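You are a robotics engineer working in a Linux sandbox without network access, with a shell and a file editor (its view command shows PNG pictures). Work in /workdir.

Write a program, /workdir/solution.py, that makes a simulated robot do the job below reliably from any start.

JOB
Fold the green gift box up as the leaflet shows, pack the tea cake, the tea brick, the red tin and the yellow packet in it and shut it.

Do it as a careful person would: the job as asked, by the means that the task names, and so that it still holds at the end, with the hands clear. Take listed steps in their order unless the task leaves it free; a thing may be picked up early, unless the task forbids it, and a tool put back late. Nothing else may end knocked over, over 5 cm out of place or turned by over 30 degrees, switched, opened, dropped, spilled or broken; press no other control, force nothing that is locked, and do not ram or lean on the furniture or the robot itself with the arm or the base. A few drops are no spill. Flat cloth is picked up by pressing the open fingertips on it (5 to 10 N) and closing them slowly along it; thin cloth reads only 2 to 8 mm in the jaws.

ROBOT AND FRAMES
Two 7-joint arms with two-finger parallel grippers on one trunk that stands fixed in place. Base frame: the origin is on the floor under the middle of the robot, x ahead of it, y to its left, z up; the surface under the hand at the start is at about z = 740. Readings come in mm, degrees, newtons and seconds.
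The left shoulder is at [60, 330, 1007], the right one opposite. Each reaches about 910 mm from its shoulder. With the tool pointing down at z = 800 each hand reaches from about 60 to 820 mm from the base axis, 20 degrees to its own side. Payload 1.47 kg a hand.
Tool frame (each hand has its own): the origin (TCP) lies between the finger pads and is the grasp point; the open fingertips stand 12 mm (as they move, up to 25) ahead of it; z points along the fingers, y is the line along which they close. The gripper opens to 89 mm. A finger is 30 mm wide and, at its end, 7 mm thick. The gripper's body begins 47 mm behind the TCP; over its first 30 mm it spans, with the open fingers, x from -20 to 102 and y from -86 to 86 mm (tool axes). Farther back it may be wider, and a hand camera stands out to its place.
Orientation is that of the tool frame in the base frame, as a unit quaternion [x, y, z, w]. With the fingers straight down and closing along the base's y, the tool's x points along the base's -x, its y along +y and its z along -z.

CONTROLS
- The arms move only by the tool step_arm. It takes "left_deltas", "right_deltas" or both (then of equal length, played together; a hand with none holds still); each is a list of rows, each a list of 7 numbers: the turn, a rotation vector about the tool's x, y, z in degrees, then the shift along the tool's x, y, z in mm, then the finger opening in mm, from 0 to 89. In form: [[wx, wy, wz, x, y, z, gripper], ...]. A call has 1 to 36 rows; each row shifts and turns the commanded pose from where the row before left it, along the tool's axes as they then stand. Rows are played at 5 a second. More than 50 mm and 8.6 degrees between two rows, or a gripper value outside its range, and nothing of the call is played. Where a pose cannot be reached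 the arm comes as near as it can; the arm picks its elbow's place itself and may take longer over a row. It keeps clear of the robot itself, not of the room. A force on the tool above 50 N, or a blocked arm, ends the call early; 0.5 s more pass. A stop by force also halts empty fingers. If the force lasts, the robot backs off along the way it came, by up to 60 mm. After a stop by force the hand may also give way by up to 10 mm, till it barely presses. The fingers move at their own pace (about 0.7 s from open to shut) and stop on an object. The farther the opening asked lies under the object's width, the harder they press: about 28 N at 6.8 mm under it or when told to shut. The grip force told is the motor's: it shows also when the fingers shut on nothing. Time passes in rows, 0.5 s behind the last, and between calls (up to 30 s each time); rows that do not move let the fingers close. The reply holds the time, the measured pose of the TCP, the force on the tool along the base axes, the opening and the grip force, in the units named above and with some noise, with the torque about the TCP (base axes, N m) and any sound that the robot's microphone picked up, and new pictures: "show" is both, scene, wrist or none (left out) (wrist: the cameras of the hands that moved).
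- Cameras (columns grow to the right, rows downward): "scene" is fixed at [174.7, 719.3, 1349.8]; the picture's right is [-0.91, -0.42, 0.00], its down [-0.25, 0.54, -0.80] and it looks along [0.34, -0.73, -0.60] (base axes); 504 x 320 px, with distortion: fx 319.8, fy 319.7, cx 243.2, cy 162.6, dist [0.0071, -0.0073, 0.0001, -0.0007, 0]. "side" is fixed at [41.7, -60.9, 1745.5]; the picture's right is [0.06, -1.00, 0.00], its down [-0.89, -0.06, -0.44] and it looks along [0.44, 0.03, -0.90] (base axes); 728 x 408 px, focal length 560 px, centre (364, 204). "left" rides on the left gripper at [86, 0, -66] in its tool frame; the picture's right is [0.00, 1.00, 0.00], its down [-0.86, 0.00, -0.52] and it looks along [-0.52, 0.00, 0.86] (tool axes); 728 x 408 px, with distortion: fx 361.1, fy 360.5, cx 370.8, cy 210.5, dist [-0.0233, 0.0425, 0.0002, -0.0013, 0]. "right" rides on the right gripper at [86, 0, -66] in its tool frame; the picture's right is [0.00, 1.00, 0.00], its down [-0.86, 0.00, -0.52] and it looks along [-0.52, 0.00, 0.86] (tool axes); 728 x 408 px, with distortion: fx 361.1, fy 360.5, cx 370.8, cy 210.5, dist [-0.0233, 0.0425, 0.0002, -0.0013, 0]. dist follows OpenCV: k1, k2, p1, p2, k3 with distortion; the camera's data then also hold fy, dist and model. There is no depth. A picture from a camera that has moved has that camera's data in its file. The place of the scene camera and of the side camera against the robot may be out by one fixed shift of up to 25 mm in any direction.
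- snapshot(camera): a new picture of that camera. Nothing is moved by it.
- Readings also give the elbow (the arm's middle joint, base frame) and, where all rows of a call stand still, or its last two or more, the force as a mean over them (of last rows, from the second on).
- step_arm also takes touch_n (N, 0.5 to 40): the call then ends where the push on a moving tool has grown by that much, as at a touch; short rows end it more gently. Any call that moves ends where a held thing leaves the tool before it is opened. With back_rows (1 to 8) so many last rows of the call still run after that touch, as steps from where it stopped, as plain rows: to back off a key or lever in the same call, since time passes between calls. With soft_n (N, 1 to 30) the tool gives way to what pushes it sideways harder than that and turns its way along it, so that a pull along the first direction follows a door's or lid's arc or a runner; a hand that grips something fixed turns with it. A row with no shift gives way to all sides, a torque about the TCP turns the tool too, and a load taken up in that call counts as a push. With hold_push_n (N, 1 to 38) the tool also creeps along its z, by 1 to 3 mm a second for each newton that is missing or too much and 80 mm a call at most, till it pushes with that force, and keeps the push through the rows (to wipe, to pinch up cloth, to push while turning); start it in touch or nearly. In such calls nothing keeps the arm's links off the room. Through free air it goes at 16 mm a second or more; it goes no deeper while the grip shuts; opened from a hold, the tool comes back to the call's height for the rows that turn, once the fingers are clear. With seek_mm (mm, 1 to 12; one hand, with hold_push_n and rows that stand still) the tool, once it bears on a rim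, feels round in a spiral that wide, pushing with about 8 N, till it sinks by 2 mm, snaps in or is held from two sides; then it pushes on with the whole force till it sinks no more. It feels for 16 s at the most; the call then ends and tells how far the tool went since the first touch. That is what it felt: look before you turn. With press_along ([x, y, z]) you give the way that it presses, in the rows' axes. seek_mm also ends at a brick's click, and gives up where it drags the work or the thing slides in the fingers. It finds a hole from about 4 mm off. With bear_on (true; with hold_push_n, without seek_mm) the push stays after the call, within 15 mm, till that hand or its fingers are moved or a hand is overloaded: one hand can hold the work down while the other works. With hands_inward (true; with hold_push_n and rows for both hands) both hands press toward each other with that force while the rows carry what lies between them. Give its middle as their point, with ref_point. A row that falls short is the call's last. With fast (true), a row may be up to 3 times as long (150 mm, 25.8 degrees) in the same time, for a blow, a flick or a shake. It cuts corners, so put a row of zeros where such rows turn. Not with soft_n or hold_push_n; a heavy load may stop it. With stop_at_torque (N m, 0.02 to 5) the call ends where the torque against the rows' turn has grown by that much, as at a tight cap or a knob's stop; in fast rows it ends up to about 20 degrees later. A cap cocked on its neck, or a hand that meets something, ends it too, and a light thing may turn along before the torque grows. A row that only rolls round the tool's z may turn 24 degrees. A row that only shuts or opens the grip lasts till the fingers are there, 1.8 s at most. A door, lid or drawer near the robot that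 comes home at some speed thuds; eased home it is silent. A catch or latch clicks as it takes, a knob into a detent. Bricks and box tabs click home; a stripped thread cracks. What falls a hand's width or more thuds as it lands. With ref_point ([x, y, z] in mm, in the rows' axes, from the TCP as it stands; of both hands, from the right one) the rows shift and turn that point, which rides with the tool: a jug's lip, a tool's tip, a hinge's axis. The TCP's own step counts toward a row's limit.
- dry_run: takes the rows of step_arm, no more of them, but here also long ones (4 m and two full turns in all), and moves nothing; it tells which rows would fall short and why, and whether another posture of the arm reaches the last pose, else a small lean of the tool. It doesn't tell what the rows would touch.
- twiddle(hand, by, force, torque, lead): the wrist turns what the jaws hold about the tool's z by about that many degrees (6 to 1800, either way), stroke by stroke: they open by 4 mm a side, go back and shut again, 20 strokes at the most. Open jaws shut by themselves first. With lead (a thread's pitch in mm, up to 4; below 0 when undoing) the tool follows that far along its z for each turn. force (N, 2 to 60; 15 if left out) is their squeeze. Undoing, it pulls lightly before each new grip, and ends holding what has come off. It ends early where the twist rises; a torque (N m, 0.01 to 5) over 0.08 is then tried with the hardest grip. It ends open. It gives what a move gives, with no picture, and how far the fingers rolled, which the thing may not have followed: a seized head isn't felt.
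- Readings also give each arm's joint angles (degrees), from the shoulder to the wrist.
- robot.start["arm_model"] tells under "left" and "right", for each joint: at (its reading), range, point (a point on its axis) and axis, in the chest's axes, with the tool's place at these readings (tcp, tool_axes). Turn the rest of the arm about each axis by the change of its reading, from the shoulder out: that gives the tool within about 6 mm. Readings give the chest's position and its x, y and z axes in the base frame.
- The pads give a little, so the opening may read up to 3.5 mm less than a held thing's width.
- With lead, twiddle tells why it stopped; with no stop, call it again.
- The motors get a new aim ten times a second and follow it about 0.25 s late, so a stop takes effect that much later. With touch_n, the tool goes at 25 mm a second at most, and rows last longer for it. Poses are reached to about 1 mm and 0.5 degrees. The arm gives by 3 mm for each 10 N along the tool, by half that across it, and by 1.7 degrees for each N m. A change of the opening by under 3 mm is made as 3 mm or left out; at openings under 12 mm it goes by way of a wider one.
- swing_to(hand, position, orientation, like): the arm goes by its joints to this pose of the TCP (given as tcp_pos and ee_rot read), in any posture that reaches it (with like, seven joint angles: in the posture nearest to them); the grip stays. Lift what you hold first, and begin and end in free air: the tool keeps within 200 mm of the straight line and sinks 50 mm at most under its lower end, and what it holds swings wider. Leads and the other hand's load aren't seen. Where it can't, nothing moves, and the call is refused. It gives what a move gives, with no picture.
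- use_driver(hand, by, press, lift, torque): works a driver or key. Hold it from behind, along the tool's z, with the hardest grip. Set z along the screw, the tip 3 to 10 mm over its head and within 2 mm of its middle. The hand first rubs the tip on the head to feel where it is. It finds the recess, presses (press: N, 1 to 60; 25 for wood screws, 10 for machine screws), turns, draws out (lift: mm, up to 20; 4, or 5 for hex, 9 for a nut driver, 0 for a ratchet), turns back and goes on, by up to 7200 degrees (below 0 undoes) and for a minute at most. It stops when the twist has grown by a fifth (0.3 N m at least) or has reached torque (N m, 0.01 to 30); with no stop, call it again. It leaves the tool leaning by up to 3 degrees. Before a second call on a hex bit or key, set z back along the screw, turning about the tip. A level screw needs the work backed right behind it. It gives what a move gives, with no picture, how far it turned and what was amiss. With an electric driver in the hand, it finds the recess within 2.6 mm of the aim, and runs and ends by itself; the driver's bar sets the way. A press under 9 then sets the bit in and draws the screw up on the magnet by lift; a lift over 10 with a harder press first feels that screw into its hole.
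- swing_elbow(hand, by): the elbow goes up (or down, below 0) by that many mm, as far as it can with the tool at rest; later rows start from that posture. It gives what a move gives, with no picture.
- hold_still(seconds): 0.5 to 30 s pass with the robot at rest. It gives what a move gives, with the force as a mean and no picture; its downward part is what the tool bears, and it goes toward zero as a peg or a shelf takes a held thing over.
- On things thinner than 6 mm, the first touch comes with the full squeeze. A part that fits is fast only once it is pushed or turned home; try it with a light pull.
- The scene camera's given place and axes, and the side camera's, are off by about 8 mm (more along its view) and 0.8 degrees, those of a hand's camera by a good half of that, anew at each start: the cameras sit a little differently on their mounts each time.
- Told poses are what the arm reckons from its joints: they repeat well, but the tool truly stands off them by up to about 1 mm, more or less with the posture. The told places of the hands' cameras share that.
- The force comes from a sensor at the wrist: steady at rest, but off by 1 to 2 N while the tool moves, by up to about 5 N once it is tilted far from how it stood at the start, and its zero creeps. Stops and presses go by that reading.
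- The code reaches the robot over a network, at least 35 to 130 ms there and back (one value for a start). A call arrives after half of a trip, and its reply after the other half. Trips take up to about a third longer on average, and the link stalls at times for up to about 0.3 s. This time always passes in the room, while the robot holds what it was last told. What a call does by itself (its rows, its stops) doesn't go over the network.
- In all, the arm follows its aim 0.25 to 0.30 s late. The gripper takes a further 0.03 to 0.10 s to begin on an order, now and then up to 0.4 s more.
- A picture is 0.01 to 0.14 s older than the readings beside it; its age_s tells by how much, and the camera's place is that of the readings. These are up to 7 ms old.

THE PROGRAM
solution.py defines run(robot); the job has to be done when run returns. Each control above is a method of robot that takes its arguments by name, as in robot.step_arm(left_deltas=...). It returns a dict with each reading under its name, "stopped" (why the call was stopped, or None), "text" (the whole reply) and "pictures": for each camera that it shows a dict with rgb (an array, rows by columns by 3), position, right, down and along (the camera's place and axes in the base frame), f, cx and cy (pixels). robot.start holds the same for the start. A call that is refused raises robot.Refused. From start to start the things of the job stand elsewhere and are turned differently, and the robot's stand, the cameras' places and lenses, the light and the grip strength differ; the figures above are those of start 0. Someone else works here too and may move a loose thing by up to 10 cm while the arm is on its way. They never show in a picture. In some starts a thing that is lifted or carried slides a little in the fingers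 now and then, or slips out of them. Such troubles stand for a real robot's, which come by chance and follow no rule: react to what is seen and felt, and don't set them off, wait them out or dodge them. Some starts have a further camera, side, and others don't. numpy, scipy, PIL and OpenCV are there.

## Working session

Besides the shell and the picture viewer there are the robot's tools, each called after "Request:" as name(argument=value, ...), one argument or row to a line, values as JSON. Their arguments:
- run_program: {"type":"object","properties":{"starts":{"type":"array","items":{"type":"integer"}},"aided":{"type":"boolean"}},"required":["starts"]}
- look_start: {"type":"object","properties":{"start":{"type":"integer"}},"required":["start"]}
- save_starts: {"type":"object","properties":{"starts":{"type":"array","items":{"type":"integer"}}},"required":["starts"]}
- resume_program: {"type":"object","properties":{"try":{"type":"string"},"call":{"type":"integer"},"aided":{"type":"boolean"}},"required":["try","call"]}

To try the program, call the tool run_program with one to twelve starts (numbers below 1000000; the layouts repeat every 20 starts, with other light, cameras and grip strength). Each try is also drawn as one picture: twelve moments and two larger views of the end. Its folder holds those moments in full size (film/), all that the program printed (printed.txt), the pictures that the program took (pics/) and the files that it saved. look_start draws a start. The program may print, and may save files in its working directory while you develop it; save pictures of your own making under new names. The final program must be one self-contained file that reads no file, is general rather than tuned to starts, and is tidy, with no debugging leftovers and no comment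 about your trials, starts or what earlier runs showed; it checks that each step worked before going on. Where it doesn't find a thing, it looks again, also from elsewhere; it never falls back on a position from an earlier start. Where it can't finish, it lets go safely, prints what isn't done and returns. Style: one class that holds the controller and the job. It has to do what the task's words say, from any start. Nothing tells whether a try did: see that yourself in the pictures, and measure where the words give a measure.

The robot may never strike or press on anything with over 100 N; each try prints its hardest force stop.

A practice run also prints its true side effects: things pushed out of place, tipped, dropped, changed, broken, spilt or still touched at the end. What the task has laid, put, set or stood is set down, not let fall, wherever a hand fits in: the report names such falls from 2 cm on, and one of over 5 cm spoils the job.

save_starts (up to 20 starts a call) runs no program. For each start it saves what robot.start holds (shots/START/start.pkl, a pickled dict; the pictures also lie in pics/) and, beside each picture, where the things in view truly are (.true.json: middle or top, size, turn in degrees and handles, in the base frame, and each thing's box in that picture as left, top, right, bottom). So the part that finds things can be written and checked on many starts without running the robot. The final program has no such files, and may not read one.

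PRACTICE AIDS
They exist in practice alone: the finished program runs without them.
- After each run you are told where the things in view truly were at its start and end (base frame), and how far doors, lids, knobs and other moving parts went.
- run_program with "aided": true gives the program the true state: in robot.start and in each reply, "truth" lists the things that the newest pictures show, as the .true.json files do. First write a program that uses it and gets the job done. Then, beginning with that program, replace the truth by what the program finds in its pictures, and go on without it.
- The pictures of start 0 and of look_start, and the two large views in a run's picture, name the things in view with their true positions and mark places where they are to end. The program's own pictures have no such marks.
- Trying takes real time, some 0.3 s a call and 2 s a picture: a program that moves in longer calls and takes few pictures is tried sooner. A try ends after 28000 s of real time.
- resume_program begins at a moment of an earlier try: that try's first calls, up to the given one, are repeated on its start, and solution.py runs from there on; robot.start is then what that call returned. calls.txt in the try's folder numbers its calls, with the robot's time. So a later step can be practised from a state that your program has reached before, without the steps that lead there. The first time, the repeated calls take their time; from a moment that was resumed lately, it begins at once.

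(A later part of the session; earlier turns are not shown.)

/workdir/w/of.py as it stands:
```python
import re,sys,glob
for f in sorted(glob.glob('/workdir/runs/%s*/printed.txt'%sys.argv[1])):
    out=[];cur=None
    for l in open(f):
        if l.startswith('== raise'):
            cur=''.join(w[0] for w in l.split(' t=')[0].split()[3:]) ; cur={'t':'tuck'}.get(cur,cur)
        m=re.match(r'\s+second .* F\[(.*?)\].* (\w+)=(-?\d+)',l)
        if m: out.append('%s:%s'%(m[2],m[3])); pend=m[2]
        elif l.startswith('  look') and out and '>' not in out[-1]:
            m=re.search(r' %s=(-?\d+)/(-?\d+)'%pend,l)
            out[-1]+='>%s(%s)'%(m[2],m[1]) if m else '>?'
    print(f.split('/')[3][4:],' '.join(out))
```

```bash
cd /workdir; ls; wc -l src/*; cat mk.sh; cat w/full.py; cat src/10_const.py
```

```text
__pycache__
bak
mk.sh
pics
runs
shots
solution.py
src
start0
w
    64 src/00_head.py
    22 src/05_dev.py
    21 src/10_const.py
   127 src/12_model.py
   370 src/20_arm.py
   171 src/24_vision.py
   175 src/25_see.py
   126 src/28_hold.py
   297 src/30_fold.py
   105 src/40_pack.py
   104 src/50_shut.py
    73 src/60_job.py
    24 src/90_dev.py
  1679 total
cd /workdir; cat src/[0-9]*.py "$@" > solution.py; python3 -m py_compile solution.py

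class Tap:
    def __init__(s,r): s.r=r; s.job=None
    def __getattr__(s,n): return getattr(s.r,n)
    def snapshot(s,camera):
        o=s.r.snapshot(camera=camera); truth(s.job,o); return o
def run(robot):
    global DEEP
    DEEP='truth' in robot.start
    t=Tap(robot); b=t.job=GiftBoxJob(t); truth(b,robot.start); log('wall',time.strftime('%H:%M:%S'))
    b.work()
    log('end t=%.0f cpu=%.0f'%(b.state['time_s'],time.process_time()),time.strftime('%H:%M:%S'))
# Balls that cover a hand, its camera and its wrist: x, y, z in the tool frame and the radius.
HAND_BALLS = [(0, -22, -78, 35), (0, 22, -78, 35), (0, 0, -115, 44), (-40, 0, -105, 27), (95, 0, -82, 26),
              (62, 0, -118, 16), (0, 0, -155, 44), (0, 0, -195, 48), (0, 0, -245, 54)]
TRUNK_RADIUS = 100.0
MOST_GIVE = 35.0  # An arm that stays much farther behind its aim counts as blocked.
LEAFLET_WIDTH, LEAFLET_HEIGHT, LEAFLET_LEAN = 420.0, 265.0, 28.0

CARD, WALL, LID = 3.0, 50.0, 153.0
# A crease springs back to about three fifths of the angle that it was bent to.
# The wings and the tuck stay a little short of square, for their spring is what holds the lid shut.
SIDES = [Flap("right side", np.array([86.5, 0, 1.5]), X, 47.5, 153), Flap("left side", np.array([-86.5, 0, 1.5]), -X, 47.5, 153)]
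WINGS = [Flap("right wing", np.array([82, 219, 1.5]), X, 39, 140), Flap("left wing", np.array([-82, 219, 1.5]), -X, 39, 140)]
TUCK = Flap("tuck", np.array([0, 281.5, 1.5]), Y, 40, 140)
FRONT = Flap("front", np.array([0, -81.6, 1.5]), -Y, 100, 90)
INNER = Flap("inner", np.array([0, -135, 2]), -Y, 46.5, 180)
EAR_OVERFOLD = {1: 152, -1: 145}
# The creases that stay fixed once the front wall's tabs are home.
LOCKED = {"front": 90, "top": 87, "inner": 93, "right side": 90, "left side": 90, "right front ear": 90, "left front ear": 90}
# How far each crease has to stay bent for the next steps to work.
LEAST_FOLD = {"right side": 86, "left side": 86, "right back ear": 85, "left back ear": 85, "right front ear": 78, "left front ear": 78,
              "front": 82, "right wing": 78, "left wing": 78, "tuck": 73, "back": 82}
```

```bash
cd /workdir; cat src/50_shut.py src/60_job.py
```

```text
    # ---- shutting

    @staticmethod
    def on_lid(back, lid, along, off=0.0):
        """A point so far along the lid and so far off its inner side, with the back wall and the lid at these angles from the table."""
        return (np.array([0, 81.6, 1.5]) + 47 * np.array([0, cosd(back), sind(back)])
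                + along * np.array([0, cosd(lid), sind(lid)]) + off * np.array([0, -sind(lid), cosd(lid)]))

    @staticmethod
    def shoehorn(lean, offset=0.0):
        """Fingertips on the front wall's top, leaning outward, with their narrow sides just inside the wall."""
        axes = aim(sind(lean) * Y - cosd(lean) * Z, -Y)
        return Pose(np.array([0, -84.5, WALL]) + offset, axes, 36)

    def behind_lid(self, back, lid, radius, lean=30, clear=0.0):
        """Fingers, leaning back, whose narrow sides or tips touch the lid's outer face so far from its hinge."""
        axes, outward = aim(-sind(lean) * Y - cosd(lean) * Z, Y), sind(lid) * Y - cosd(lid) * Z
        if lid + lean < 90:
            return Pose(self.on_lid(back, lid, LID + 1.5, -1.5) + (LID - radius) * axes[:, 2] + (15 + clear) * axes[:, 0], axes, 36)
        return Pose(self.on_lid(back, lid, radius, -1.5) + (15 * abs(outward @ axes[:, 0]) + clear) * outward, axes, 36)

    def wing_way(self, side):
        """Way points to take a wing by its faces and raise the lid and the back wall by it."""
        def pinch(angle, gap=0, out=0):
            along = sind(angle - 32) * Y - cosd(angle - 32) * Z
            return Pose(self.on_lid(angle, angle, 85, 18) + side * 83 * X - out * along, aim(along, -Y), gap)

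        return [pinch(0, 30, 55), pinch(0, 30), *(pinch(angle) for angle in (0, 12, 24, 36, 48, 60, 45, 30)), pinch(30, 30), pinch(30, 30, 55)]

    def hold_front(self, ways):
        """One hand presses on the front wall's top while the other goes to one of some ways; gives that hand and its way."""
        (holder, worker), (_, way) = self.best_pair([([(None, [self.shoehorn(22, 70 * Z), self.shoehorn(22)])], [(way, way) for way in ways])])
        return self.take_places(holder, worker, self.shoehorn(22), 4 * Y - 20 * Z), way

    def lid_slope(self):
        return self.folds["back"] + self.folds["lid"]

    def lift_lid(self):
        """Bends the back wall up so far that the lid stays off the table."""
        names = ['back', 'lid', 'tuck'] #D
        hand, way = self.hold_front([self.wing_way(side) for side in (1, -1)])
        self.move(hand, [way[1]] * 2 + [way[2]] * 4, step=25)
        self.rep('pinch', [hand, OTHER[hand]], names) #D
        self.move(hand, way[3:8], step=20, carrying=True)
        self.rep('lift', [hand, OTHER[hand]], names) #D
        self.state = self.robot.hold_still(seconds=4)
        self.move(hand, way[8:], step=25)
        self.let_go(OTHER[hand])
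        self.expect({"back": 20})

    def spread_sides(self):
        """Pushes both sides out as far as they go, so that the lid's wings will pass between them."""
        hand, way = self.hold_front([[Pose(np.array([side * x, y, z]), aim(-Z, -X), 0) for side in (1, -1)
                                      for x, z in ((58, 95), (58, 36), (68, 36), (74, 36), (74, 36), (74, 36), (58, 36))] for y in (35, 15, 55)])
        self.move(hand, way[:7] + way[8:], step=12)
        self.rep('spread', [hand], ['right side', 'left side']) #D
        self.let_go(hand)
        self.let_go(OTHER[hand])

    def swinging_way(self):
        """Way points to get behind the lid and to swing it over till the tuck flap is near the front wall.

        The back wall has to stand before the wings come down. A lid that was bent before is therefore pushed next to its hinge.
        """
        back, slope = self.folds["back"], self.lid_slope()
        if slope < 85:
            radius = np.interp(slope, [25, 59, 100], [125, 130, 105])
            steps = [(38, 42, 130), (50, 59, 130), (65, 80, 120), (80, 100, 108), (90, 115, 100), (90, 130, 100), (90, 143, 101)]
            steps = [step for step in steps if step[1] > slope + 5]
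        else:
            radius, bend = 15, min(self.folds["lid"], 55)
            steps = [(max(back, 75), max(back, 75) + bend, 15), (92, 92 + bend, 15), (91, 151, 30)]
        outside = self.behind_lid(back, slope, radius, clear=24)
        return [outside._replace(tip=outside.tip + 70 * Z + 30 * Y), outside,
                *(self.behind_lid(*step) for step in [(back, slope, radius), *steps, (90, 155, 102)])]

    def shut(self):
        """Swings the lid over; the other hand holds the box by its front wall and guides the tuck flap in behind it."""
        names = ['back', 'lid', 'tuck'] #D
        if self.lid_slope() < 75:
            self.spread_sides()
            self.look(["back", "lid"])
        hand, way = self.hold_front([self.swinging_way()])
        other, press = OTHER[hand], self.pose(OTHER[hand]).tip - self.shoehorn(22).tip
        self.move(hand, way[1:2], step=30)
        self.move(hand, way[2:-3], step=15)
        if not self.move(hand, way[-3:], step=5, touch_n=12):
            self.rep('caught', [hand], names + ['right wing', 'left wing', 'right side', 'left side']) #D
            raise Failure("the lid's wings catch on the sides")
        self.rep('push', [hand], names) #D
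        tucking = ((157, 12), (160, 4), (164, 0), (168, 0), (172, 6))
        self.move_both({hand: [self.behind_lid(90, lid, 103) for lid, _ in tucking],
                        other: [self.shoehorn(lean, press) for _, lean in tucking]}, step=2, swing=2)
        self.rep('tuck', [hand, other], names) #D
        if self.force(hand)[2] > 10:
            raise Failure("the tuck flap catches on the front wall")
        self.move(other, [self.shoehorn(14, press), self.shoehorn(17, 3 * Z), self.shoehorn(22, 20 * Z - 20 * Y)._replace(gap=40)], step=10)
        self.move(hand, [self.behind_lid(90, lid, 103) for lid in (176, 180, 185)], step=3)
        self.rep('press', [hand], names) #D
        self.state = self.robot.hold_still(seconds=10)
        self.shift(hand, 40 * Z, step=5)
        self.rep('free', [hand], names + ['right wing', 'left wing', 'right side', 'left side']) #D
        self.expect({"back": 90, "lid": 90, "tuck": 88, "right wing": 88, "left wing": 88})

    # ---- the job

    def folded(self, *creases):
        return all(self.folds[name] >= LEAST_FOLD[name] for name in creases)

    def steps(self):
        """The steps of the job, in the leaflet's order."""
        def fold(goal, action, done, doubtful):
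            def with_room():
                self.insist(Step("make room", self.make_room, self.has_room, []))
                action()

            return Step(goal, with_room, done, doubtful)

        def flap(flap):
            return fold(f"raise the {flap.name}", partial(self.raise_flap, flap), partial(self.folded, flap.name),
                        [[name] for name, (parent, _) in PANELS.items() if flap.name in (name, parent)])

        def ears(end, where):
            names = [f"{side} {where} ear" for side in ("right", "left")]
            return fold(f"turn the {where} ears in", partial(self.fold_ears, end), partial(self.folded, *names),
                        [[name] for name in ("right side", "left side", *names)])

        front = fold("lock the front wall", self.fold_front, lambda: self.locked and self.folded("front"),
                     [["front", "top", "inner"], ["right side"], ["left side"]])
        packing = [Step(f"pack the {tea.name}", partial(self.pack, tea), partial(self.packed, tea), []) for tea in TEAS]
        # What later work may have disturbed comes up once more before the lid hides it.
        return [*map(flap, SIDES), ears(1, "back"), ears(-1, "front"), front, *map(flap, (*WINGS, TUCK)), ears(1, "back"), *packing, *packing,
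                Step("lift the lid", self.lift_lid, lambda: self.lid_slope() > 11, [["back", "lid"]]),
                Step("shut the lid", self.shut, lambda: self.lid_slope() > 177.5 and self.folded("back"), [["back", "lid"]])]

    def insist(self, step):
        """Does a step and looks at what came of it, till the pictures show that it is done."""
        failed = []
        for _ in range(6):
            if step.done():
                return
            self.followed, self.failed = [], failed
            log("==", step.goal, "t=%.0f" % self.state["time_s"], "cpu=%.0f" % time.process_time()) #D
            try:
                step.action()
                self.alarms = 0
            except (Failure, self.robot.Refused) as trouble:
                print(f"Trouble while trying to {step.goal}: {trouble}.")
                self.back_off()
            failed, self.failed = failed + self.followed, []
            self.look(*step.doubtful)
        if not step.done():
            raise Failure(f"could not {step.goal}")

    def back_off(self):
        """Takes both hands off the work, the one that holds it down last."""
        for hand in sorted(HANDS, key=lambda hand: hand == self.holder):
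            if self.pose(hand, aimed=False).tip[2] < 150:
                with suppress(Failure):
                    self.let_go(hand, 4 if hand == self.holder else 16)

    def work(self, first=0):
        steps = self.steps()[first:]
        try:
            if not first: #D
                self.survey()
            while steps:
                self.insist(steps[0])
                del steps[0]
            print("The box is folded, packed and shut.")
        except (Failure, self.robot.Refused) as trouble:
            print(f"Giving up: {trouble}. Not done: {'; '.join(dict.fromkeys(step.goal for step in steps))}.")
            self.back_off()
        for hand in HANDS:
            with suppress(Failure):
                self.park(hand)
```

```bash
cd /workdir; cat src/30_fold.py; python3 w/of.py 077; python3 w/of.py 076
```

```text
    # ---- folding

    @staticmethod
    def at_edge(flap, angle, lean, gap, below=0.0, offset=0.0):
        """An open hand, leaning outward, whose outer finger meets a flap with its pad so far past the edge."""
        radial, normal = cosd(angle) * flap.out + sind(angle) * Z, cosd(angle) * Z - sind(angle) * flap.out
        along, across = -sind(lean) * flap.out - cosd(lean) * Z, cosd(lean) * flap.out - sind(lean) * Z
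        edge = flap.crease + flap.length * radial - (1.5 if below else 0.7) * normal
        corner = edge + below * (along if angle + lean < 90 else -radial)
        return Pose(corner - across * gap / 2 + offset, aim(along, np.cross(flap.out, Z)), gap)

    def on_edge(self, hand, flap, angle, lean, gap, below, inward, upward):
        """The same, pushing toward the crease and round it with these forces."""
        force = upward * (cosd(angle) * Z - sind(angle) * flap.out) - inward * (cosd(angle) * flap.out + sind(angle) * Z)
        return self.at_edge(flap, angle, lean, gap, below, self.give(hand, force) + 0.1 * (force @ flap.out) * flap.out)

    def outline(self, flap, steps):
        """The way points of some steps (see on_edge), after one above the flap's edge."""
        return [self.at_edge(flap, 0, 6, steps[0][2], 0, 15 * flap.out + 50 * Z)] + [self.at_edge(flap, *step[:4]) for step in steps]

    def feel_edge(self, hand, flap, gap):
        """Slides a fingertip over the table up to a flat flap's edge; gives the flap as it was felt to lie."""
        self.move(hand, [self.at_edge(flap, 0, 6, gap, 0, 10 * flap.out + up * Z) for up in (4, 4, -1.5, -1.5)])
        for inward in (3, 7, 11):
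            self.move(hand, [self.at_edge(flap, 0, 6, gap, 0, self.give(hand, -3 * (Z + flap.out)) - Z - inward * flap.out)] * 2, step=4)
            self.rep('edge', [hand], []) #D
            push, off = self.force(hand) @ flap.out, self.pose(hand, aimed=False).tip - self.at_edge(flap, 0, 6, gap).tip
            if push > 5 and off[2] < 1.5:
                return flap._replace(crease=flap.crease + (off @ flap.out + 0.1 * push) * flap.out)
        raise Failure(f"the edge of the {flap.name} is not felt")

    def pry(self, hand, flap, lift):
        """Pushes a finger's pad against a flat flap's edge and lifts it by the friction there, so that a finger fits under it.

        Gives the flap as it was felt to lie.
        """
        gap, (angle, lean, last_gap) = lift[0][2], lift[-1][:3]
        for push in (16, 18, 20):
            felt = flap = self.feel_edge(hand, flap, gap)
            for _ in range(3):
                self.move(hand, [self.on_edge(hand, felt, 0, 6, gap, 0, 16, -5)] * 3, step=4)
                self.rep('preload', [hand], []) #D
                lacking = push - self.force(hand) @ flap.out
                felt = felt._replace(crease=felt.crease - np.clip(0.4 * lacking, -2, 4) * flap.out)
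                if -2 < lacking < 1.5:
                    break
            self.move(hand, [self.on_edge(hand, felt, *step) for step in lift], step=3.5, swing=4)
            self.rep('first', [hand], [flap.name, 'front', 'top'][:1 + 2 * (flap.name == 'inner')]) #D
            self.rest(hand)
            laden = self.force(hand)
            self.move(hand, [self.on_edge(hand, felt, angle - 15, 0.6 * lean, last_gap, 0, 3, 0),
                             self.at_edge(felt, 0.45 * angle, 0.45 * lean, last_gap, 0, 13 * flap.out)], step=9)
            self.rest(hand)
            log('   laden', laden, self.force(hand)) #D
            if np.linalg.norm(laden - self.force(hand)) > 1.2:
                return felt
        raise Failure(f"the {flap.name} slips off the finger")

    def feel_crease(self, hand, flap):
        """Slides a finger's pad down a nearly upright flap till its tip bears on the crease; gives the flap as it was felt to lie."""
        foot, outward = self.at_edge(flap, 78, 12, 24, flap.length - 3.5), sind(78) * flap.out - cosd(78) * Z
        self.move(hand, [self.at_edge(flap, 78, 12, 24, 10, 2 * outward), foot._replace(tip=foot.tip + 2 * outward)], step=8)
        for inward in (0, 3, 6, 9, 12):
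            self.move(hand, [foot._replace(tip=foot.tip + self.give(hand, -8 * flap.out) - inward * flap.out)] * 3, step=4)
            push, off = self.force(hand) @ flap.out, self.pose(hand, aimed=False).tip - foot.tip
            self.rep('foot %.1f %.1f' % (push, off @ outward + 0.1 * push), [hand], [flap.name]) #D
            if push > 8:
                felt = flap._replace(crease=flap.crease + (off @ outward + 0.1 * push) * flap.out)
                self.move(hand, [self.at_edge(felt, 78, 12, 24, below, 2 * outward) for below in (flap.length - 3.5, 10)], step=8)
                return felt
        raise Failure(f"the crease of the {flap.name} is not felt")

    @staticmethod
    def strokes(flap, lean):
        """Steps (see on_edge) that lift a flap off the table by its edge, and then bend it over by its face."""
        gap = min(flap.length + 8, 56)
        lift = [(0, np.degrees(3.6 / gap), gap, 0, 18, -2), (8, -3, gap, 0, 21, 2), (16, -2, gap + 4, 0, 24, 4),
                (25, 3, gap + 4, 0, 21, 4), (35, 8, gap + 4, 0, 19, 4), (45, 13, gap + 4, 0, 18, 4)]
        # Beyond 140 degrees a side's ears bear on the floor, and it takes more force.
        bend = [(15, 6, gap, 10, 3, 0), (25, 8, gap, 10, 7, 2), (35, 10, 40, 10, 8, 4), (50, 12, 32, 10, 6, 4), (65, 12, 24, 10, 5, 3),
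                *((angle, 12 + (lean - 12) * share, 17, 11 - share, 0, 4 + 2 * share + np.clip(angle - 140, 0, 5) * ("side" in flap.name))
                  for angle, share in zip([*np.linspace(78, 124, 5), *np.linspace(132, flap.overfold, 3)], (0.2, 0.5, 0.8, *[1] * 5)))]
        return lift, bend

    def raise_flap(self, flap):
        """Holds the box down with one hand, while the other raises a flap and creases it, further if it sprang back too far."""
        def ways(offset):
            shifted = flap._replace(crease=flap.crease + offset, overfold=flap.overfold + 3 * (angle > 60))
            return [((shifted, lean), self.outline(shifted, sum(self.strokes(shifted, lean), []))) for lean in (16, 5, 27)]

        angle, middle, along = self.folds[flap.name], np.array([*flap.crease[:2], CARD]), np.cross(flap.out, Z)
        # The farther the holding hand is off the line of the push, the more the box tends to turn under it.
        hand, (flap, lean) = self.hold_down([
            (middle - 115 * flap.out, -flap.out, 60, ways(0)),
            *((middle - 108 * flap.out + 12 * way, unit(way - flap.out), 60, ways(-12 * way)) for way in (along, -along)),
            *((middle - 92 * flap.out + 44 * way, way, 80, ways(-24 * way)) for way in (along, -along))], 9 * flap.out - 38 * Z)
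        lift, bend = self.strokes(flap, lean)
        bend = [step for step in bend if step[0] > min(angle, 70) - 25]
        if angle < 14:
            flap = self.pry(hand, flap, lift)
        else:
            self.move(hand, [self.at_edge(flap, *bend[0][:4], 10 * flap.out + 45 * Z)], step=10)
        self.push_more(OTHER[hand], 8 * Z - 4 * flap.out)
        self.move(hand, [self.at_edge(flap, *bend[0][:4], 10 * flap.out)], step=10)
        self.move(hand, [self.on_edge(hand, flap, *step) for step in bend[:-8]], step=6, swing=4)
        flap = self.feel_crease(hand, flap)
        self.move(hand, [self.on_edge(hand, flap, *step) for step in bend[-8:-3]], step=6, swing=4)
        self.move(hand, [self.on_edge(hand, flap, *step) for step in bend[-3:]], step=1.5)
        self.rep('second', [hand], [flap.name]) #D
        self.state = self.robot.hold_still(seconds=8)
        self.move(hand, [self.at_edge(flap, *step[:4]) for step in bend[-4:-9:-1]], step=5)
        self.move(hand, [self.at_edge(flap, 66, 8, 30, 10, up * Z) for up in (0, 40)], step=12)
        self.let_go(OTHER[hand])
        self.expect({flap.name: 0.6 * flap.overfold})

    @staticmethod
    def ear_way(side, end, wall, ear):
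        """Way points for shut fingers to push an ear in; side and end are signs along x and y, wall and ear the creases' angles."""
        up, inward = cosd(wall) * side * X + sind(wall) * Z, cosd(wall) * Z - sind(wall) * side * X

        def pose(angle, clear=0.0, rise=0.0):
            along, normal = cosd(angle) * end * Y + sind(angle) * inward, cosd(angle) * inward - sind(angle) * end * Y
            roll = np.clip(angle, 45, 135) - 90
            facing = cosd(roll) * side * X + sind(roll) * end * Y
            tip = np.array([side * 86.5, end * 78.2, 1.5]) + 18 * up + 36 * along - (9 + clear) * normal
            return Pose(tip + rise * Z, aim(-Z, side * facing), 0)

        push = [pose(angle) for angle in np.linspace(0, EAR_OVERFOLD[end] + 8 * (ear > 60), 10)]
        return [pose(min(ear, -25), 22, 50), pose(min(ear, -25), 22), *push, pose(110), pose(76, 6), pose(76, 6, 55)]

    def fold_ears(self, end):
        """Turns in the two ears at the front (-1) or the back (1), as far as they aren't yet."""
        ears = {f"{name} {'back' if end > 0 else 'front'} ear": (side, self.folds[name + " side"]) for name, side in (("right", 1), ("left", -1))}
        ways = {name: self.ear_way(side, end, wall, self.folds[name]) for name, (side, wall) in ears.items() if not self.folded(name)}
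        spots = [110] if end < 0 else [-105, 220] if self.folds["front"] < 10 else [220]
        hand, _ = self.hold_down([(np.array([0, y, CARD]), np.sign(y) * Y, 60, [(None, sum(ways.values(), []))]) for y in spots], -30 * Z)
        for name, way in ways.items():
            self.move(hand, way[:1] * 2)
            if not self.move(hand, way[1:2], step=5, touch_n=8):
                raise Failure(f"the fingers come down on the {name}")
            self.turned.add(name)
            self.move(hand, way[2:-3], step=12)
            self.rep('over', [hand], [name]) #D
            self.state = self.robot.hold_still(seconds=6)
            self.move(hand, way[-3:], step=20)
            self.expect({name: 90})
        self.let_go(OTHER[hand])

    @staticmethod
    def forward_at(angle):
        """The way that a front panel points when it is raised by an angle."""
        return sind(angle) * Z - cosd(angle) * Y

    def over_wall(self, wall, gap, offset=0.0, lean=0.0):
        """Fingers, leaning inward, that reach down to just over the front wall's top crease, the outer pad on the card."""
        up = self.forward_at(90 + lean)
        tip = FRONT.crease + 47.1 * self.forward_at(wall) + 0.7 * up + max(gap - CARD, 0) / 2 * np.cross(up, X)
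        return Pose(tip + offset, aim(-up, -X), gap)

    def rolling(self, wall, bend):
        """The inner finger pushes the inner wall with the edge of its pad, while the outer one backs the front wall.

        wall is the front wall's angle, bend that of the two creases along its top together.
        """
        lengths = (47.1, 6.7, np.interp(bend, [80, 110, 150], [24, 34, 43]), 4.5)
        pad = FRONT.crease - 3 * (Y + Z) + sum(length * self.forward_at(wall + angle)
                                               for length, angle in zip(lengths, (0, min(0.8 * bend, 97), bend, bend - 90)))
        lean, inward = np.interp(bend, [60, 80, 98, 140], [10, 22, 22, 0]), self.forward_at(wall + 90)
        across = self.forward_at(180 - lean)
        gap = ((pad - FRONT.crease) @ inward + CARD / 2) / (across @ inward)
        return Pose(pad - gap / 2 * across, aim(self.forward_at(270 - lean), -X), gap)

    def squaring_way(self):
        """Way points for shut fingers to push both sides upright, which lean out after their ears were turned."""
        over = self.corners[:, 2].max() + 20
        return [Pose(np.array([side * x, -45, z]), aim(-Z, -X), 0) for side in (1, -1)
                for x, z in ((130, over), (130, 38), (112, 38), *[(100, 38)] * 3, (120, 38), (120, over))]

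    def at_inner(self, wall, gap, reach, lean=0.0):
        """The same fingers, but so far up the inner wall."""
        return self.over_wall(wall, gap, 6.7 * self.forward_at(wall + 10) + reach * self.forward_at(90 + lean), lean)

    def creasing_ways(self, wall, bend):
        """Way points to stand the front panels up by the inner wall, to pinch them lower down and to fold the front wall out from there."""
        if wall + bend < 50:
            wall, reach, lean = 33, 31, -6
            enter = [self.at_edge(FRONT._replace(length=chord), angle, 12, 40, 11) for angle, chord in
                     ((9, 108), (9, 97), (14, 94), (22, 92), (35, 90))] + [self.at_inner(wall, 40, reach, lean)]
        else:
            reach, lean = 20, 0
            outside = min(self.corners[:, 1].min() - 10 - self.at_inner(wall, CARD, 0).tip[1], -10)
            enter = [(pose := self.at_inner(wall, 75, reach))._replace(tip=pose.tip + outside * Y + up * Z) for up in (65, 0)]
        stand = [self.at_inner(wall, gap, reach, lean) for gap in (40, 30, 20, 12, 0, 0, 0)]
        stand += [self.at_inner(angle, 0, reach - 1) for angle in np.linspace(wall, 80, 5)[1:]]
        stand += [self.at_inner(80, gap, reach - 1) for gap in (0, 16, 16)] + [self.at_inner(76, 16, reach - 1, 12)]
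        # The lean keeps the fingertip out of the groove of the inner crease on its way down.
        pinch = [self.over_wall(76, 16, 0, 12)] * 2 + [self.over_wall(80, gap) for gap in (16, 16, 0, 0, 0)]
        crease = [self.over_wall(angle, 0, -inward * self.forward_at(angle), lean) for angle, lean, inward in
                  ((89, 0, 0), (89, 0, 0), (70, 0, 0), (55, 0, 1), (40, 3, 2), (25, 8, 3), (10, 18, 3), *[(10, 20, 3)] * 4, (28, 18, 0), (45, 16, 0))]
        return enter + stand, pinch, crease

    def rolling_ways(self):
        """Way points to get behind the creased front wall, to push it up and to roll the inner wall down."""
        push = [self.rolling(*angles) for angles in ((45, 60), (58, 70), (70, 78), (80, 83), (87, 86))]
        behind = ([self.over_wall(45, 56, up * Z - 14 * Y, 6) for up in (0, 0, 65)]
                  + [push[0]._replace(tip=push[0].tip - 25 * Y + up * Z) for up in (45, -5)])
        return behind, push, [self.rolling(*angles) for angles in ((88, 94), (88, 104), (88, 116), (89, 128), (90, 140), (90, 150))]

    @staticmethod
    def astride(gap, offset=0.0):
        """Fingers down at the foot of the upright front wall, the outer one on its outer face."""
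        return Pose(np.array([0, -83.1 + max(gap, 10) / 2, 4.5]) + offset, aim(-Z, -X), gap)

    def pinch_top(self, hand, way):
        """Pinches the front panels down to the wall's top crease; a fingertip that stays higher would bend the wrong one."""
        for outward in (0, 5, 10):
            self.move(hand, [pose._replace(tip=pose.tip - outward * Y * (pose is way[0])) for pose in way], step=8)
            if self.width(hand) > 2 * CARD or self.pose(hand, aimed=False).tip[2] < way[-1].tip[2] + 4:
                return
            self.rep('high', [hand], ['front', 'top', 'inner']) #D
            self.move(hand, [self.over_wall(80, 16, 10 * Z)] * 3)
        raise Failure("a fingertip catches on the inner crease")

    def roll_front(self):
        """Raises the front wall and rolls the inner wall down over the ears; gives the hand, which is then astride the two.

        The inner wall only gets over the ears if the wall's top crease gives first, so that one is broken in beforehand.
        """
        wall, bend = self.folds["front"], self.folds["top"] + self.folds["inner"]
        lift = [(angle, lean, 56, 0, push, 2 * (angle > 0)) for angle, lean, push in
                ((0, 3.7, 18), (6, -1, 20), (14, -1, 22), (25, 4, 22), (35, 9, 20), (45, 15, 20), (56, 22, 20))]
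        square, pried = self.squaring_way(), self.outline(INNER, lift) if wall + bend < 50 else []
        (stand, pinch, crease), (behind, push, roll) = self.creasing_ways(wall, bend), self.rolling_ways()
        hand = self.hold_floor(square + pried + stand + pinch + crease + behind + push + roll, -9 * Y - 36 * Z)
        names = ['front', 'top', 'inner', 'right side', 'left side', 'right front ear', 'left front ear'] #D
        self.move(hand, square + (pried or stand)[:1], step=25)
        self.rep('square', [hand], names) #D
        if 2 * wall + bend < 14:
            self.pry(hand, INNER, lift)
        self.push_more(OTHER[hand], 9 * Y + 10 * Z)
        self.move(hand, stand, step=8)
        self.pinch_top(hand, pinch)
        self.rep('pinch', [hand], names) #D
        if 0.5 * CARD < self.width(hand) < 2 * CARD:
            self.move(hand, crease, step=5)
            self.move(hand, behind, step=20)
        elif self.width(hand) > 2 * CARD and not pried:
            # A top crease that is broken in already folds up under the pinch.
            self.move(hand, [self.over_wall(80, 56, up * Z - 8 * Y) for up in (0, 0, 0, 45)] + behind[-2:], step=20)
        else:
            raise Failure("the front wall is not between the fingers")
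        self.rep('behind', [hand], names) #D
        self.move(hand, push, step=10)
        self.rep('up', [hand], names) #D
        if not self.move(hand, roll, step=4, touch_n=24) and self.pose(hand, aimed=False).tip[2] > 18:
            self.rep('jam', [hand], names) #D
            raise Failure("the inner wall catches on the ears")
        self.rep('roll', [hand], names) #D
        return hand

    def hold_floor(self, way, force):
        return self.hold_down([(np.array([0, 45, CARD]), Y, 30, [(None, way)])], force)[0]

    def clamp(self, hand):
        """Pinches the inner wall to the front wall; while its tabs stick on the floor, the pinch is eased up and rocked."""
        self.push_more(OTHER[hand], 6 * Y - 6 * Z)
        self.move(hand, [self.astride(gap) for gap in (26, 26, 20, 20, 14, 14, 0, 0, 0, 0)])
        for _ in range(4):
            self.rep('clamp', [hand], ['front', 'top', 'inner']) #D
            if self.width(hand) < 2 * CARD:
                raise Failure("the front wall is not between the fingers")
            if self.width(hand) < 11:
                return
            self.move(hand, [self.astride(0, offset) for offset in (10 * Z, 10 * Z - 5 * Y, -5 * Y, 0, 0, 0)], step=2)
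        raise Failure("the inner wall sticks on the floor")

    def fold_front(self):
        """Folds the inner wall down against the front wall, then presses on their top till both tabs have clicked home."""
        self.locked, self.clicks = {}, 0
        if self.folds["front"] < 78:
            hand = self.roll_front()
        else:
            way = [self.astride(56, up * Z - 4 * Y) for up in (80, 6)]
            hand = self.hold_floor(way, -26 * Z)
            self.move(hand, way, step=15)
        self.clamp(hand)
        self.move(hand, [self.astride(30, up * Z - 10 * Y) for up in (3, 3, 60)], step=25)
        for x, force in ((0, 25), (48, 35), (-48, 35)):
            if self.clicks < 2:
                self.move(hand, [self.astride(0, x * X + 60 * Z)] * 4)
                self.press(hand, self.astride(0, x * X + 45.5 * Z), -force * Z)
                self.move(hand, [self.astride(0, x * X + 60 * Z)], step=10)
        self.rep('home %d' % self.clicks, [hand], ['front', 'top', 'inner']) #D
        self.let_go(OTHER[hand])
        self.locked = LOCKED
        self.expect(LOCKED)
start120 rs:150>91(89) ls:146>146(90) rw:134>80(80) lw:134>80(79) tuck:141>84(81)
start122 rs:146>91(91) ls:148>90(89) rw:132>132(79) lw:135>80(79) tuck:143>85(84)
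start124 rs:147>89(88) ls:145>87(88) rw:140>84(82) lw:138>138(83) tuck:144>86(83)
start126 rs:148>90(90) ls:145>89(88) rw:133>79(79) lw:134>134(80) tuck:141>84(83)
start128 rs:147>90(89) ls:147>92(92) rw:132>78(76) lw:132>132(80) tuck:147>147(87)
start131 rs:147>89(88) ls:145>88(88) rw:141>84(82) lw:136>136(82) tuck:143>85(83)
start132 rs:147>89(88) ls:145>88(89) rw:134>79(77) lw:134>134(81) tuck:144>86(84)
start134 rs:147>89(87) ls:145>145(88) rw:138>138(82) lw:139>83(83) tuck:141>84(86)
start135 rs:148>90(90) ls:146>92(92) rw:140>83(82) lw:140>140(85) tuck:143>86(85)
start136 rs:148>90(89) ls:146>90(90) rw:136>81(81) lw:137>137(82) tuck:145>87(86)
start138 rs:148>90(90) ls:144>87(88) rw:133>79(80) lw:132>132(80) tuck:144>86(85)
start139 rs:145>88(87) ls:147>89(88) rw:132>132(78) lw:134>80(77) tuck:141>84(83)
start102 rs:146>91(90) ls:147>90(88) rw:139>139(82) lw:141>84(82) tuck:141>85(82)
start103 rs:148>90(90) ls:146>90(90) rw:141>84(84) lw:141>141(84) tuck:141>84(80)
start104 rs:147>89(88) ls:144>88(88) rw:140>83(82) lw:142>142(86) tuck:147>88(86)
start105 rs:146>88(87) ls:145>145(90) rw:144>86(85) lw:143>86(86) tuck:141>84(81)
start106 rs:148>91(91) ls:145>89(89) rw:143>85(85) lw:144>144(86) tuck:142>84(83)
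start109 rs:150>92(90) ls:144>144(88) rw:142>84(85) lw:140>84(85) tuck:141>84(82)
start110 rs:148>90(89) ls:145>145(88) rw:140>83(84) lw:143>86(86) tuck:139>82(81)
start111 rs:147>90(89) ls:146>90(90) rw:140>84(83) lw:145>145(88) tuck:143>85(83)
start112 rs:147>89(88) ls:145>89(89) rw:139>83(81) rw:148>89(88) lw:141>141(84) tuck:143>85(84)
start115 rs:148>91(90) ls:146>91(91) rw:146>87(86) lw:143>143(86) tuck:142>85(83)
start116 rs:147>90(89) ls:146>90(90) rw:139>83(82) lw:142>142(85) tuck:144>87(85)
start119 rs:144>87(86) ls:153>92(91) rw:141>141(84) lw:142>85(85) tuck:141>84(82)
```

```bash
cd /workdir; grep -E "Trouble|CUT|make room|Giving" runs/077_*/printed.txt | cut -c1-200
```

```text
runs/077_start120/printed.txt:== make room t=93 cpu=42
runs/077_start120/printed.txt:Trouble while trying to pack the tea cake: the fingers met something at the tea cake.
runs/077_start120/printed.txt:Trouble while trying to shut the lid: the lid's wings catch on the sides.
runs/077_start120/printed.txt:Trouble while trying to shut the lid: the box seems to have moved.
runs/077_start120/printed.txt:Trouble while trying to shut the lid: the lid's wings catch on the sides.
runs/077_start120/printed.txt:Trouble while trying to shut the lid: the lid's wings catch on the sides.
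runs/077_start120/printed.txt:Trouble while trying to shut the lid: the lid's wings catch on the sides.
runs/077_start120/printed.txt:Trouble while trying to shut the lid: the lid's wings catch on the sides.
runs/077_start120/printed.txt:Giving up: could not shut the lid. Not done: shut the lid.
runs/077_start122/printed.txt:Trouble while trying to shut the lid: the lid's wings catch on the sides.
runs/077_start122/printed.txt:CUT [] stopped in row 7 (right hand): the force on the tool passed its limit at 50 N (the readings are from after the stop); the commanded pose is now the measured one
runs/077_start122/printed.txt:Trouble while trying to shut the lid: the lid's wings catch on the sides.
runs/077_start122/printed.txt:Trouble while trying to shut the lid: the lid's wings catch on the sides.
runs/077_start122/printed.txt:Trouble while trying to shut the lid: the lid's wings catch on the sides.
runs/077_start122/printed.txt:Trouble while trying to shut the lid: the lid's wings catch on the sides.
runs/077_start122/printed.txt:Trouble while trying to shut the lid: the lid's wings catch on the sides.
runs/077_start122/printed.txt:Giving up: could not shut the lid. Not done: shut the lid.
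runs/077_start124/printed.txt:== make room t=95 cpu=41
runs/077_start124/printed.txt:Trouble while trying to raise the right wing: the right wing slips off the finger.
runs/077_start124/printed.txt:== make room t=870 cpu=131
runs/077_start126/printed.txt:== make room t=103 cpu=42
runs/077_start126/printed.txt:== make room t=140 cpu=50
runs/077_start126/printed.txt:Trouble while trying to pack the tea brick: the tea brick slipped out.
runs/077_start126/printed.txt:Trouble while trying to shut the lid: the lid's wings catch on the sides.
runs/077_start126/printed.txt:Trouble while trying to shut the lid: the lid's wings catch on the sides.
runs/077_start126/printed.txt:Trouble while trying to shut the lid: the lid's wings catch on the sides.
runs/077_start126/printed.txt:Trouble while trying to shut the lid: the lid's wings catch on the sides.
runs/077_start126/printed.txt:Trouble while trying to shut the lid: the lid's wings catch on the sides.
runs/077_start126/printed.txt:CUT [] stopped in row 2 (left hand): the force on the tool passed its limit at 50 N (the readings are from after the stop); the commanded pose is now the measured one
runs/077_start126/printed.txt:Trouble while trying to shut the lid: the lid's wings catch on the sides.
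runs/077_start126/printed.txt:Giving up: could not shut the lid. Not done: shut the lid.
runs/077_start128/printed.txt:== make room t=94 cpu=40
runs/077_start128/printed.txt:Trouble while trying to raise the right wing: the right wing slips off the finger.
runs/077_start128/printed.txt:Trouble while trying to raise the right wing: the right wing slips off the finger.
runs/077_start128/printed.txt:Trouble while trying to raise the right wing: the right wing slips off the finger.
runs/077_start128/printed.txt:Trouble while trying to shut the lid: the lid's wings catch on the sides.
runs/077_start128/printed.txt:Trouble while trying to shut the lid: the lid's wings catch on the sides.
runs/077_start128/printed.txt:Trouble while trying to shut the lid: the lid's wings catch on the sides.
runs/077_start128/printed.txt:Trouble while trying to shut the lid: the lid's wings catch on the sides.
runs/077_start128/printed.txt:Trouble while trying to shut the lid: the lid's wings catch on the sides.
runs/077_start128/printed.txt:Trouble while trying to shut the lid: the lid's wings catch on the sides.
runs/077_start128/printed.txt:Giving up: could not shut the lid. Not done: shut the lid.
runs/077_start131/printed.txt:== make room t=93 cpu=37
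runs/077_start131/printed.txt:Trouble while trying to shut the lid: the lid's wings catch on the sides.
runs/077_start131/printed.txt:CUT [] stopped in row 2 (left hand): the force on the tool passed its limit at 50 N (the readings are from after the stop); the commanded pose is now the measured one
runs/077_start131/printed.txt:Trouble while trying to shut the lid: the lid's wings catch on the sides.
runs/077_start131/printed.txt:Trouble while trying to shut the lid: the lid's wings catch on the sides.
runs/077_start131/printed.txt:Trouble while trying to shut the lid: the lid's wings catch on the sides.
runs/077_start131/printed.txt:Trouble while trying to shut the lid: the lid's wings catch on the sides.
runs/077_start131/printed.txt:CUT [] stopped in row 7 (left hand): the force on the tool passed its limit at 50 N (the readings are from after the stop); the commanded pose is now the measured one
runs/077_start131/printed.txt:Trouble while trying to shut the lid: the lid's wings catch on the sides.
runs/077_start131/printed.txt:Giving up: could not shut the lid. Not done: shut the lid.
runs/077_start132/printed.txt:== make room t=92 cpu=41
runs/077_start132/printed.txt:Trouble while trying to make room: the yellow packet is not between the fingers.
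runs/077_start132/printed.txt:== make room t=119 cpu=48
runs/077_start132/printed.txt:Trouble while trying to shut the lid: the lid's wings catch on the sides.
runs/077_start132/printed.txt:Trouble while trying to shut the lid: the lid's wings catch on the sides.
runs/077_start132/printed.txt:Trouble while trying to shut the lid: the lid's wings catch on the sides.
runs/077_start132/printed.txt:Trouble while trying to shut the lid: the lid's wings catch on the sides.
runs/077_start132/printed.txt:Trouble while trying to shut the lid: the lid's wings catch on the sides.
runs/077_start132/printed.txt:Trouble while trying to shut the lid: the lid's wings catch on the sides.
runs/077_start132/printed.txt:Giving up: could not shut the lid. Not done: shut the lid.
runs/077_start134/printed.txt:== make room t=95 cpu=42
runs/077_start134/printed.txt:CUT [] stopped in row 3 (right hand): the force on the tool passed its limit at 50 N (the readings are from after the stop); the commanded pose is now the measured one
runs/077_start134/printed.txt:Trouble while trying to make room: a hand met too much resistance.
runs/077_start134/printed.txt:== make room t=159 cpu=57
runs/077_start135/printed.txt:== make room t=92 cpu=40
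runs/077_start135/printed.txt:Trouble while trying to lock the front wall: the inner wall sticks on the floor.
runs/077_start135/printed.txt:Trouble while trying to pack the red tin: the red tin slipped out.
runs/077_start136/printed.txt:== make room t=92 cpu=41
runs/077_start136/printed.txt:Trouble while trying to make room: the tea brick is not between the fingers.
runs/077_start136/printed.txt:== make room t=124 cpu=53
runs/077_start136/printed.txt:Trouble while trying to shut the lid: the lid's wings catch on the sides.
runs/077_start136/printed.txt:Trouble while trying to shut the lid: the lid's wings catch on the sides.
runs/077_start136/printed.txt:Trouble while trying to shut the lid: the lid's wings catch on the sides.
runs/077_start136/printed.txt:Trouble while trying to shut the lid: the lid's wings catch on the sides.
runs/077_start136/printed.txt:Trouble while trying to shut the lid: the lid's wings catch on the sides.
runs/077_start136/printed.txt:CUT [] stopped in row 7 (left hand): the force on the tool passed its limit at 50 N (the readings are from after the stop); the commanded pose is now the measured one
runs/077_start136/printed.txt:Trouble while trying to shut the lid: the lid's wings catch on the sides.
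runs/077_start136/printed.txt:Giving up: could not shut the lid. Not done: shut the lid.
runs/077_start138/printed.txt:== make room t=95 cpu=43
runs/077_start138/printed.txt:== make room t=423 cpu=88
runs/077_start138/printed.txt:Trouble while trying to shut the lid: the lid's wings catch on the sides.
runs/077_start138/printed.txt:Trouble while trying to shut the lid: the lid's wings catch on the sides.
runs/077_start138/printed.txt:Trouble while trying to shut the lid: the lid's wings catch on the sides.
runs/077_start138/printed.txt:CUT [] stopped in row 7 (left hand): the force on the tool passed its limit at 50 N (the readings are from after the stop); the commanded pose is now the measured one
runs/077_start138/printed.txt:Trouble while trying to shut the lid: the lid's wings catch on the sides.
runs/077_start138/printed.txt:Trouble while trying to shut the lid: the lid's wings catch on the sides.
runs/077_start138/printed.txt:Trouble while trying to shut the lid: the lid's wings catch on the sides.
runs/077_start138/printed.txt:Giving up: could not shut the lid. Not done: shut the lid.
runs/077_start139/printed.txt:== make room t=91 cpu=40
runs/077_start139/printed.txt:Trouble while trying to shut the lid: the lid's wings catch on the sides.
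runs/077_start139/printed.txt:Trouble while trying to shut the lid: the lid's wings catch on the sides.
runs/077_start139/printed.txt:Trouble while trying to shut the lid: the lid's wings catch on the sides.
runs/077_start139/printed.txt:Trouble while trying to shut the lid: the lid's wings catch on the sides.
runs/077_start139/printed.txt:Trouble while trying to shut the lid: the lid's wings catch on the sides.
runs/077_start139/printed.txt:Trouble while trying to shut the lid: the lid's wings catch on the sides.
runs/077_start139/printed.txt:Giving up: could not shut the lid. Not done: shut the lid.
```

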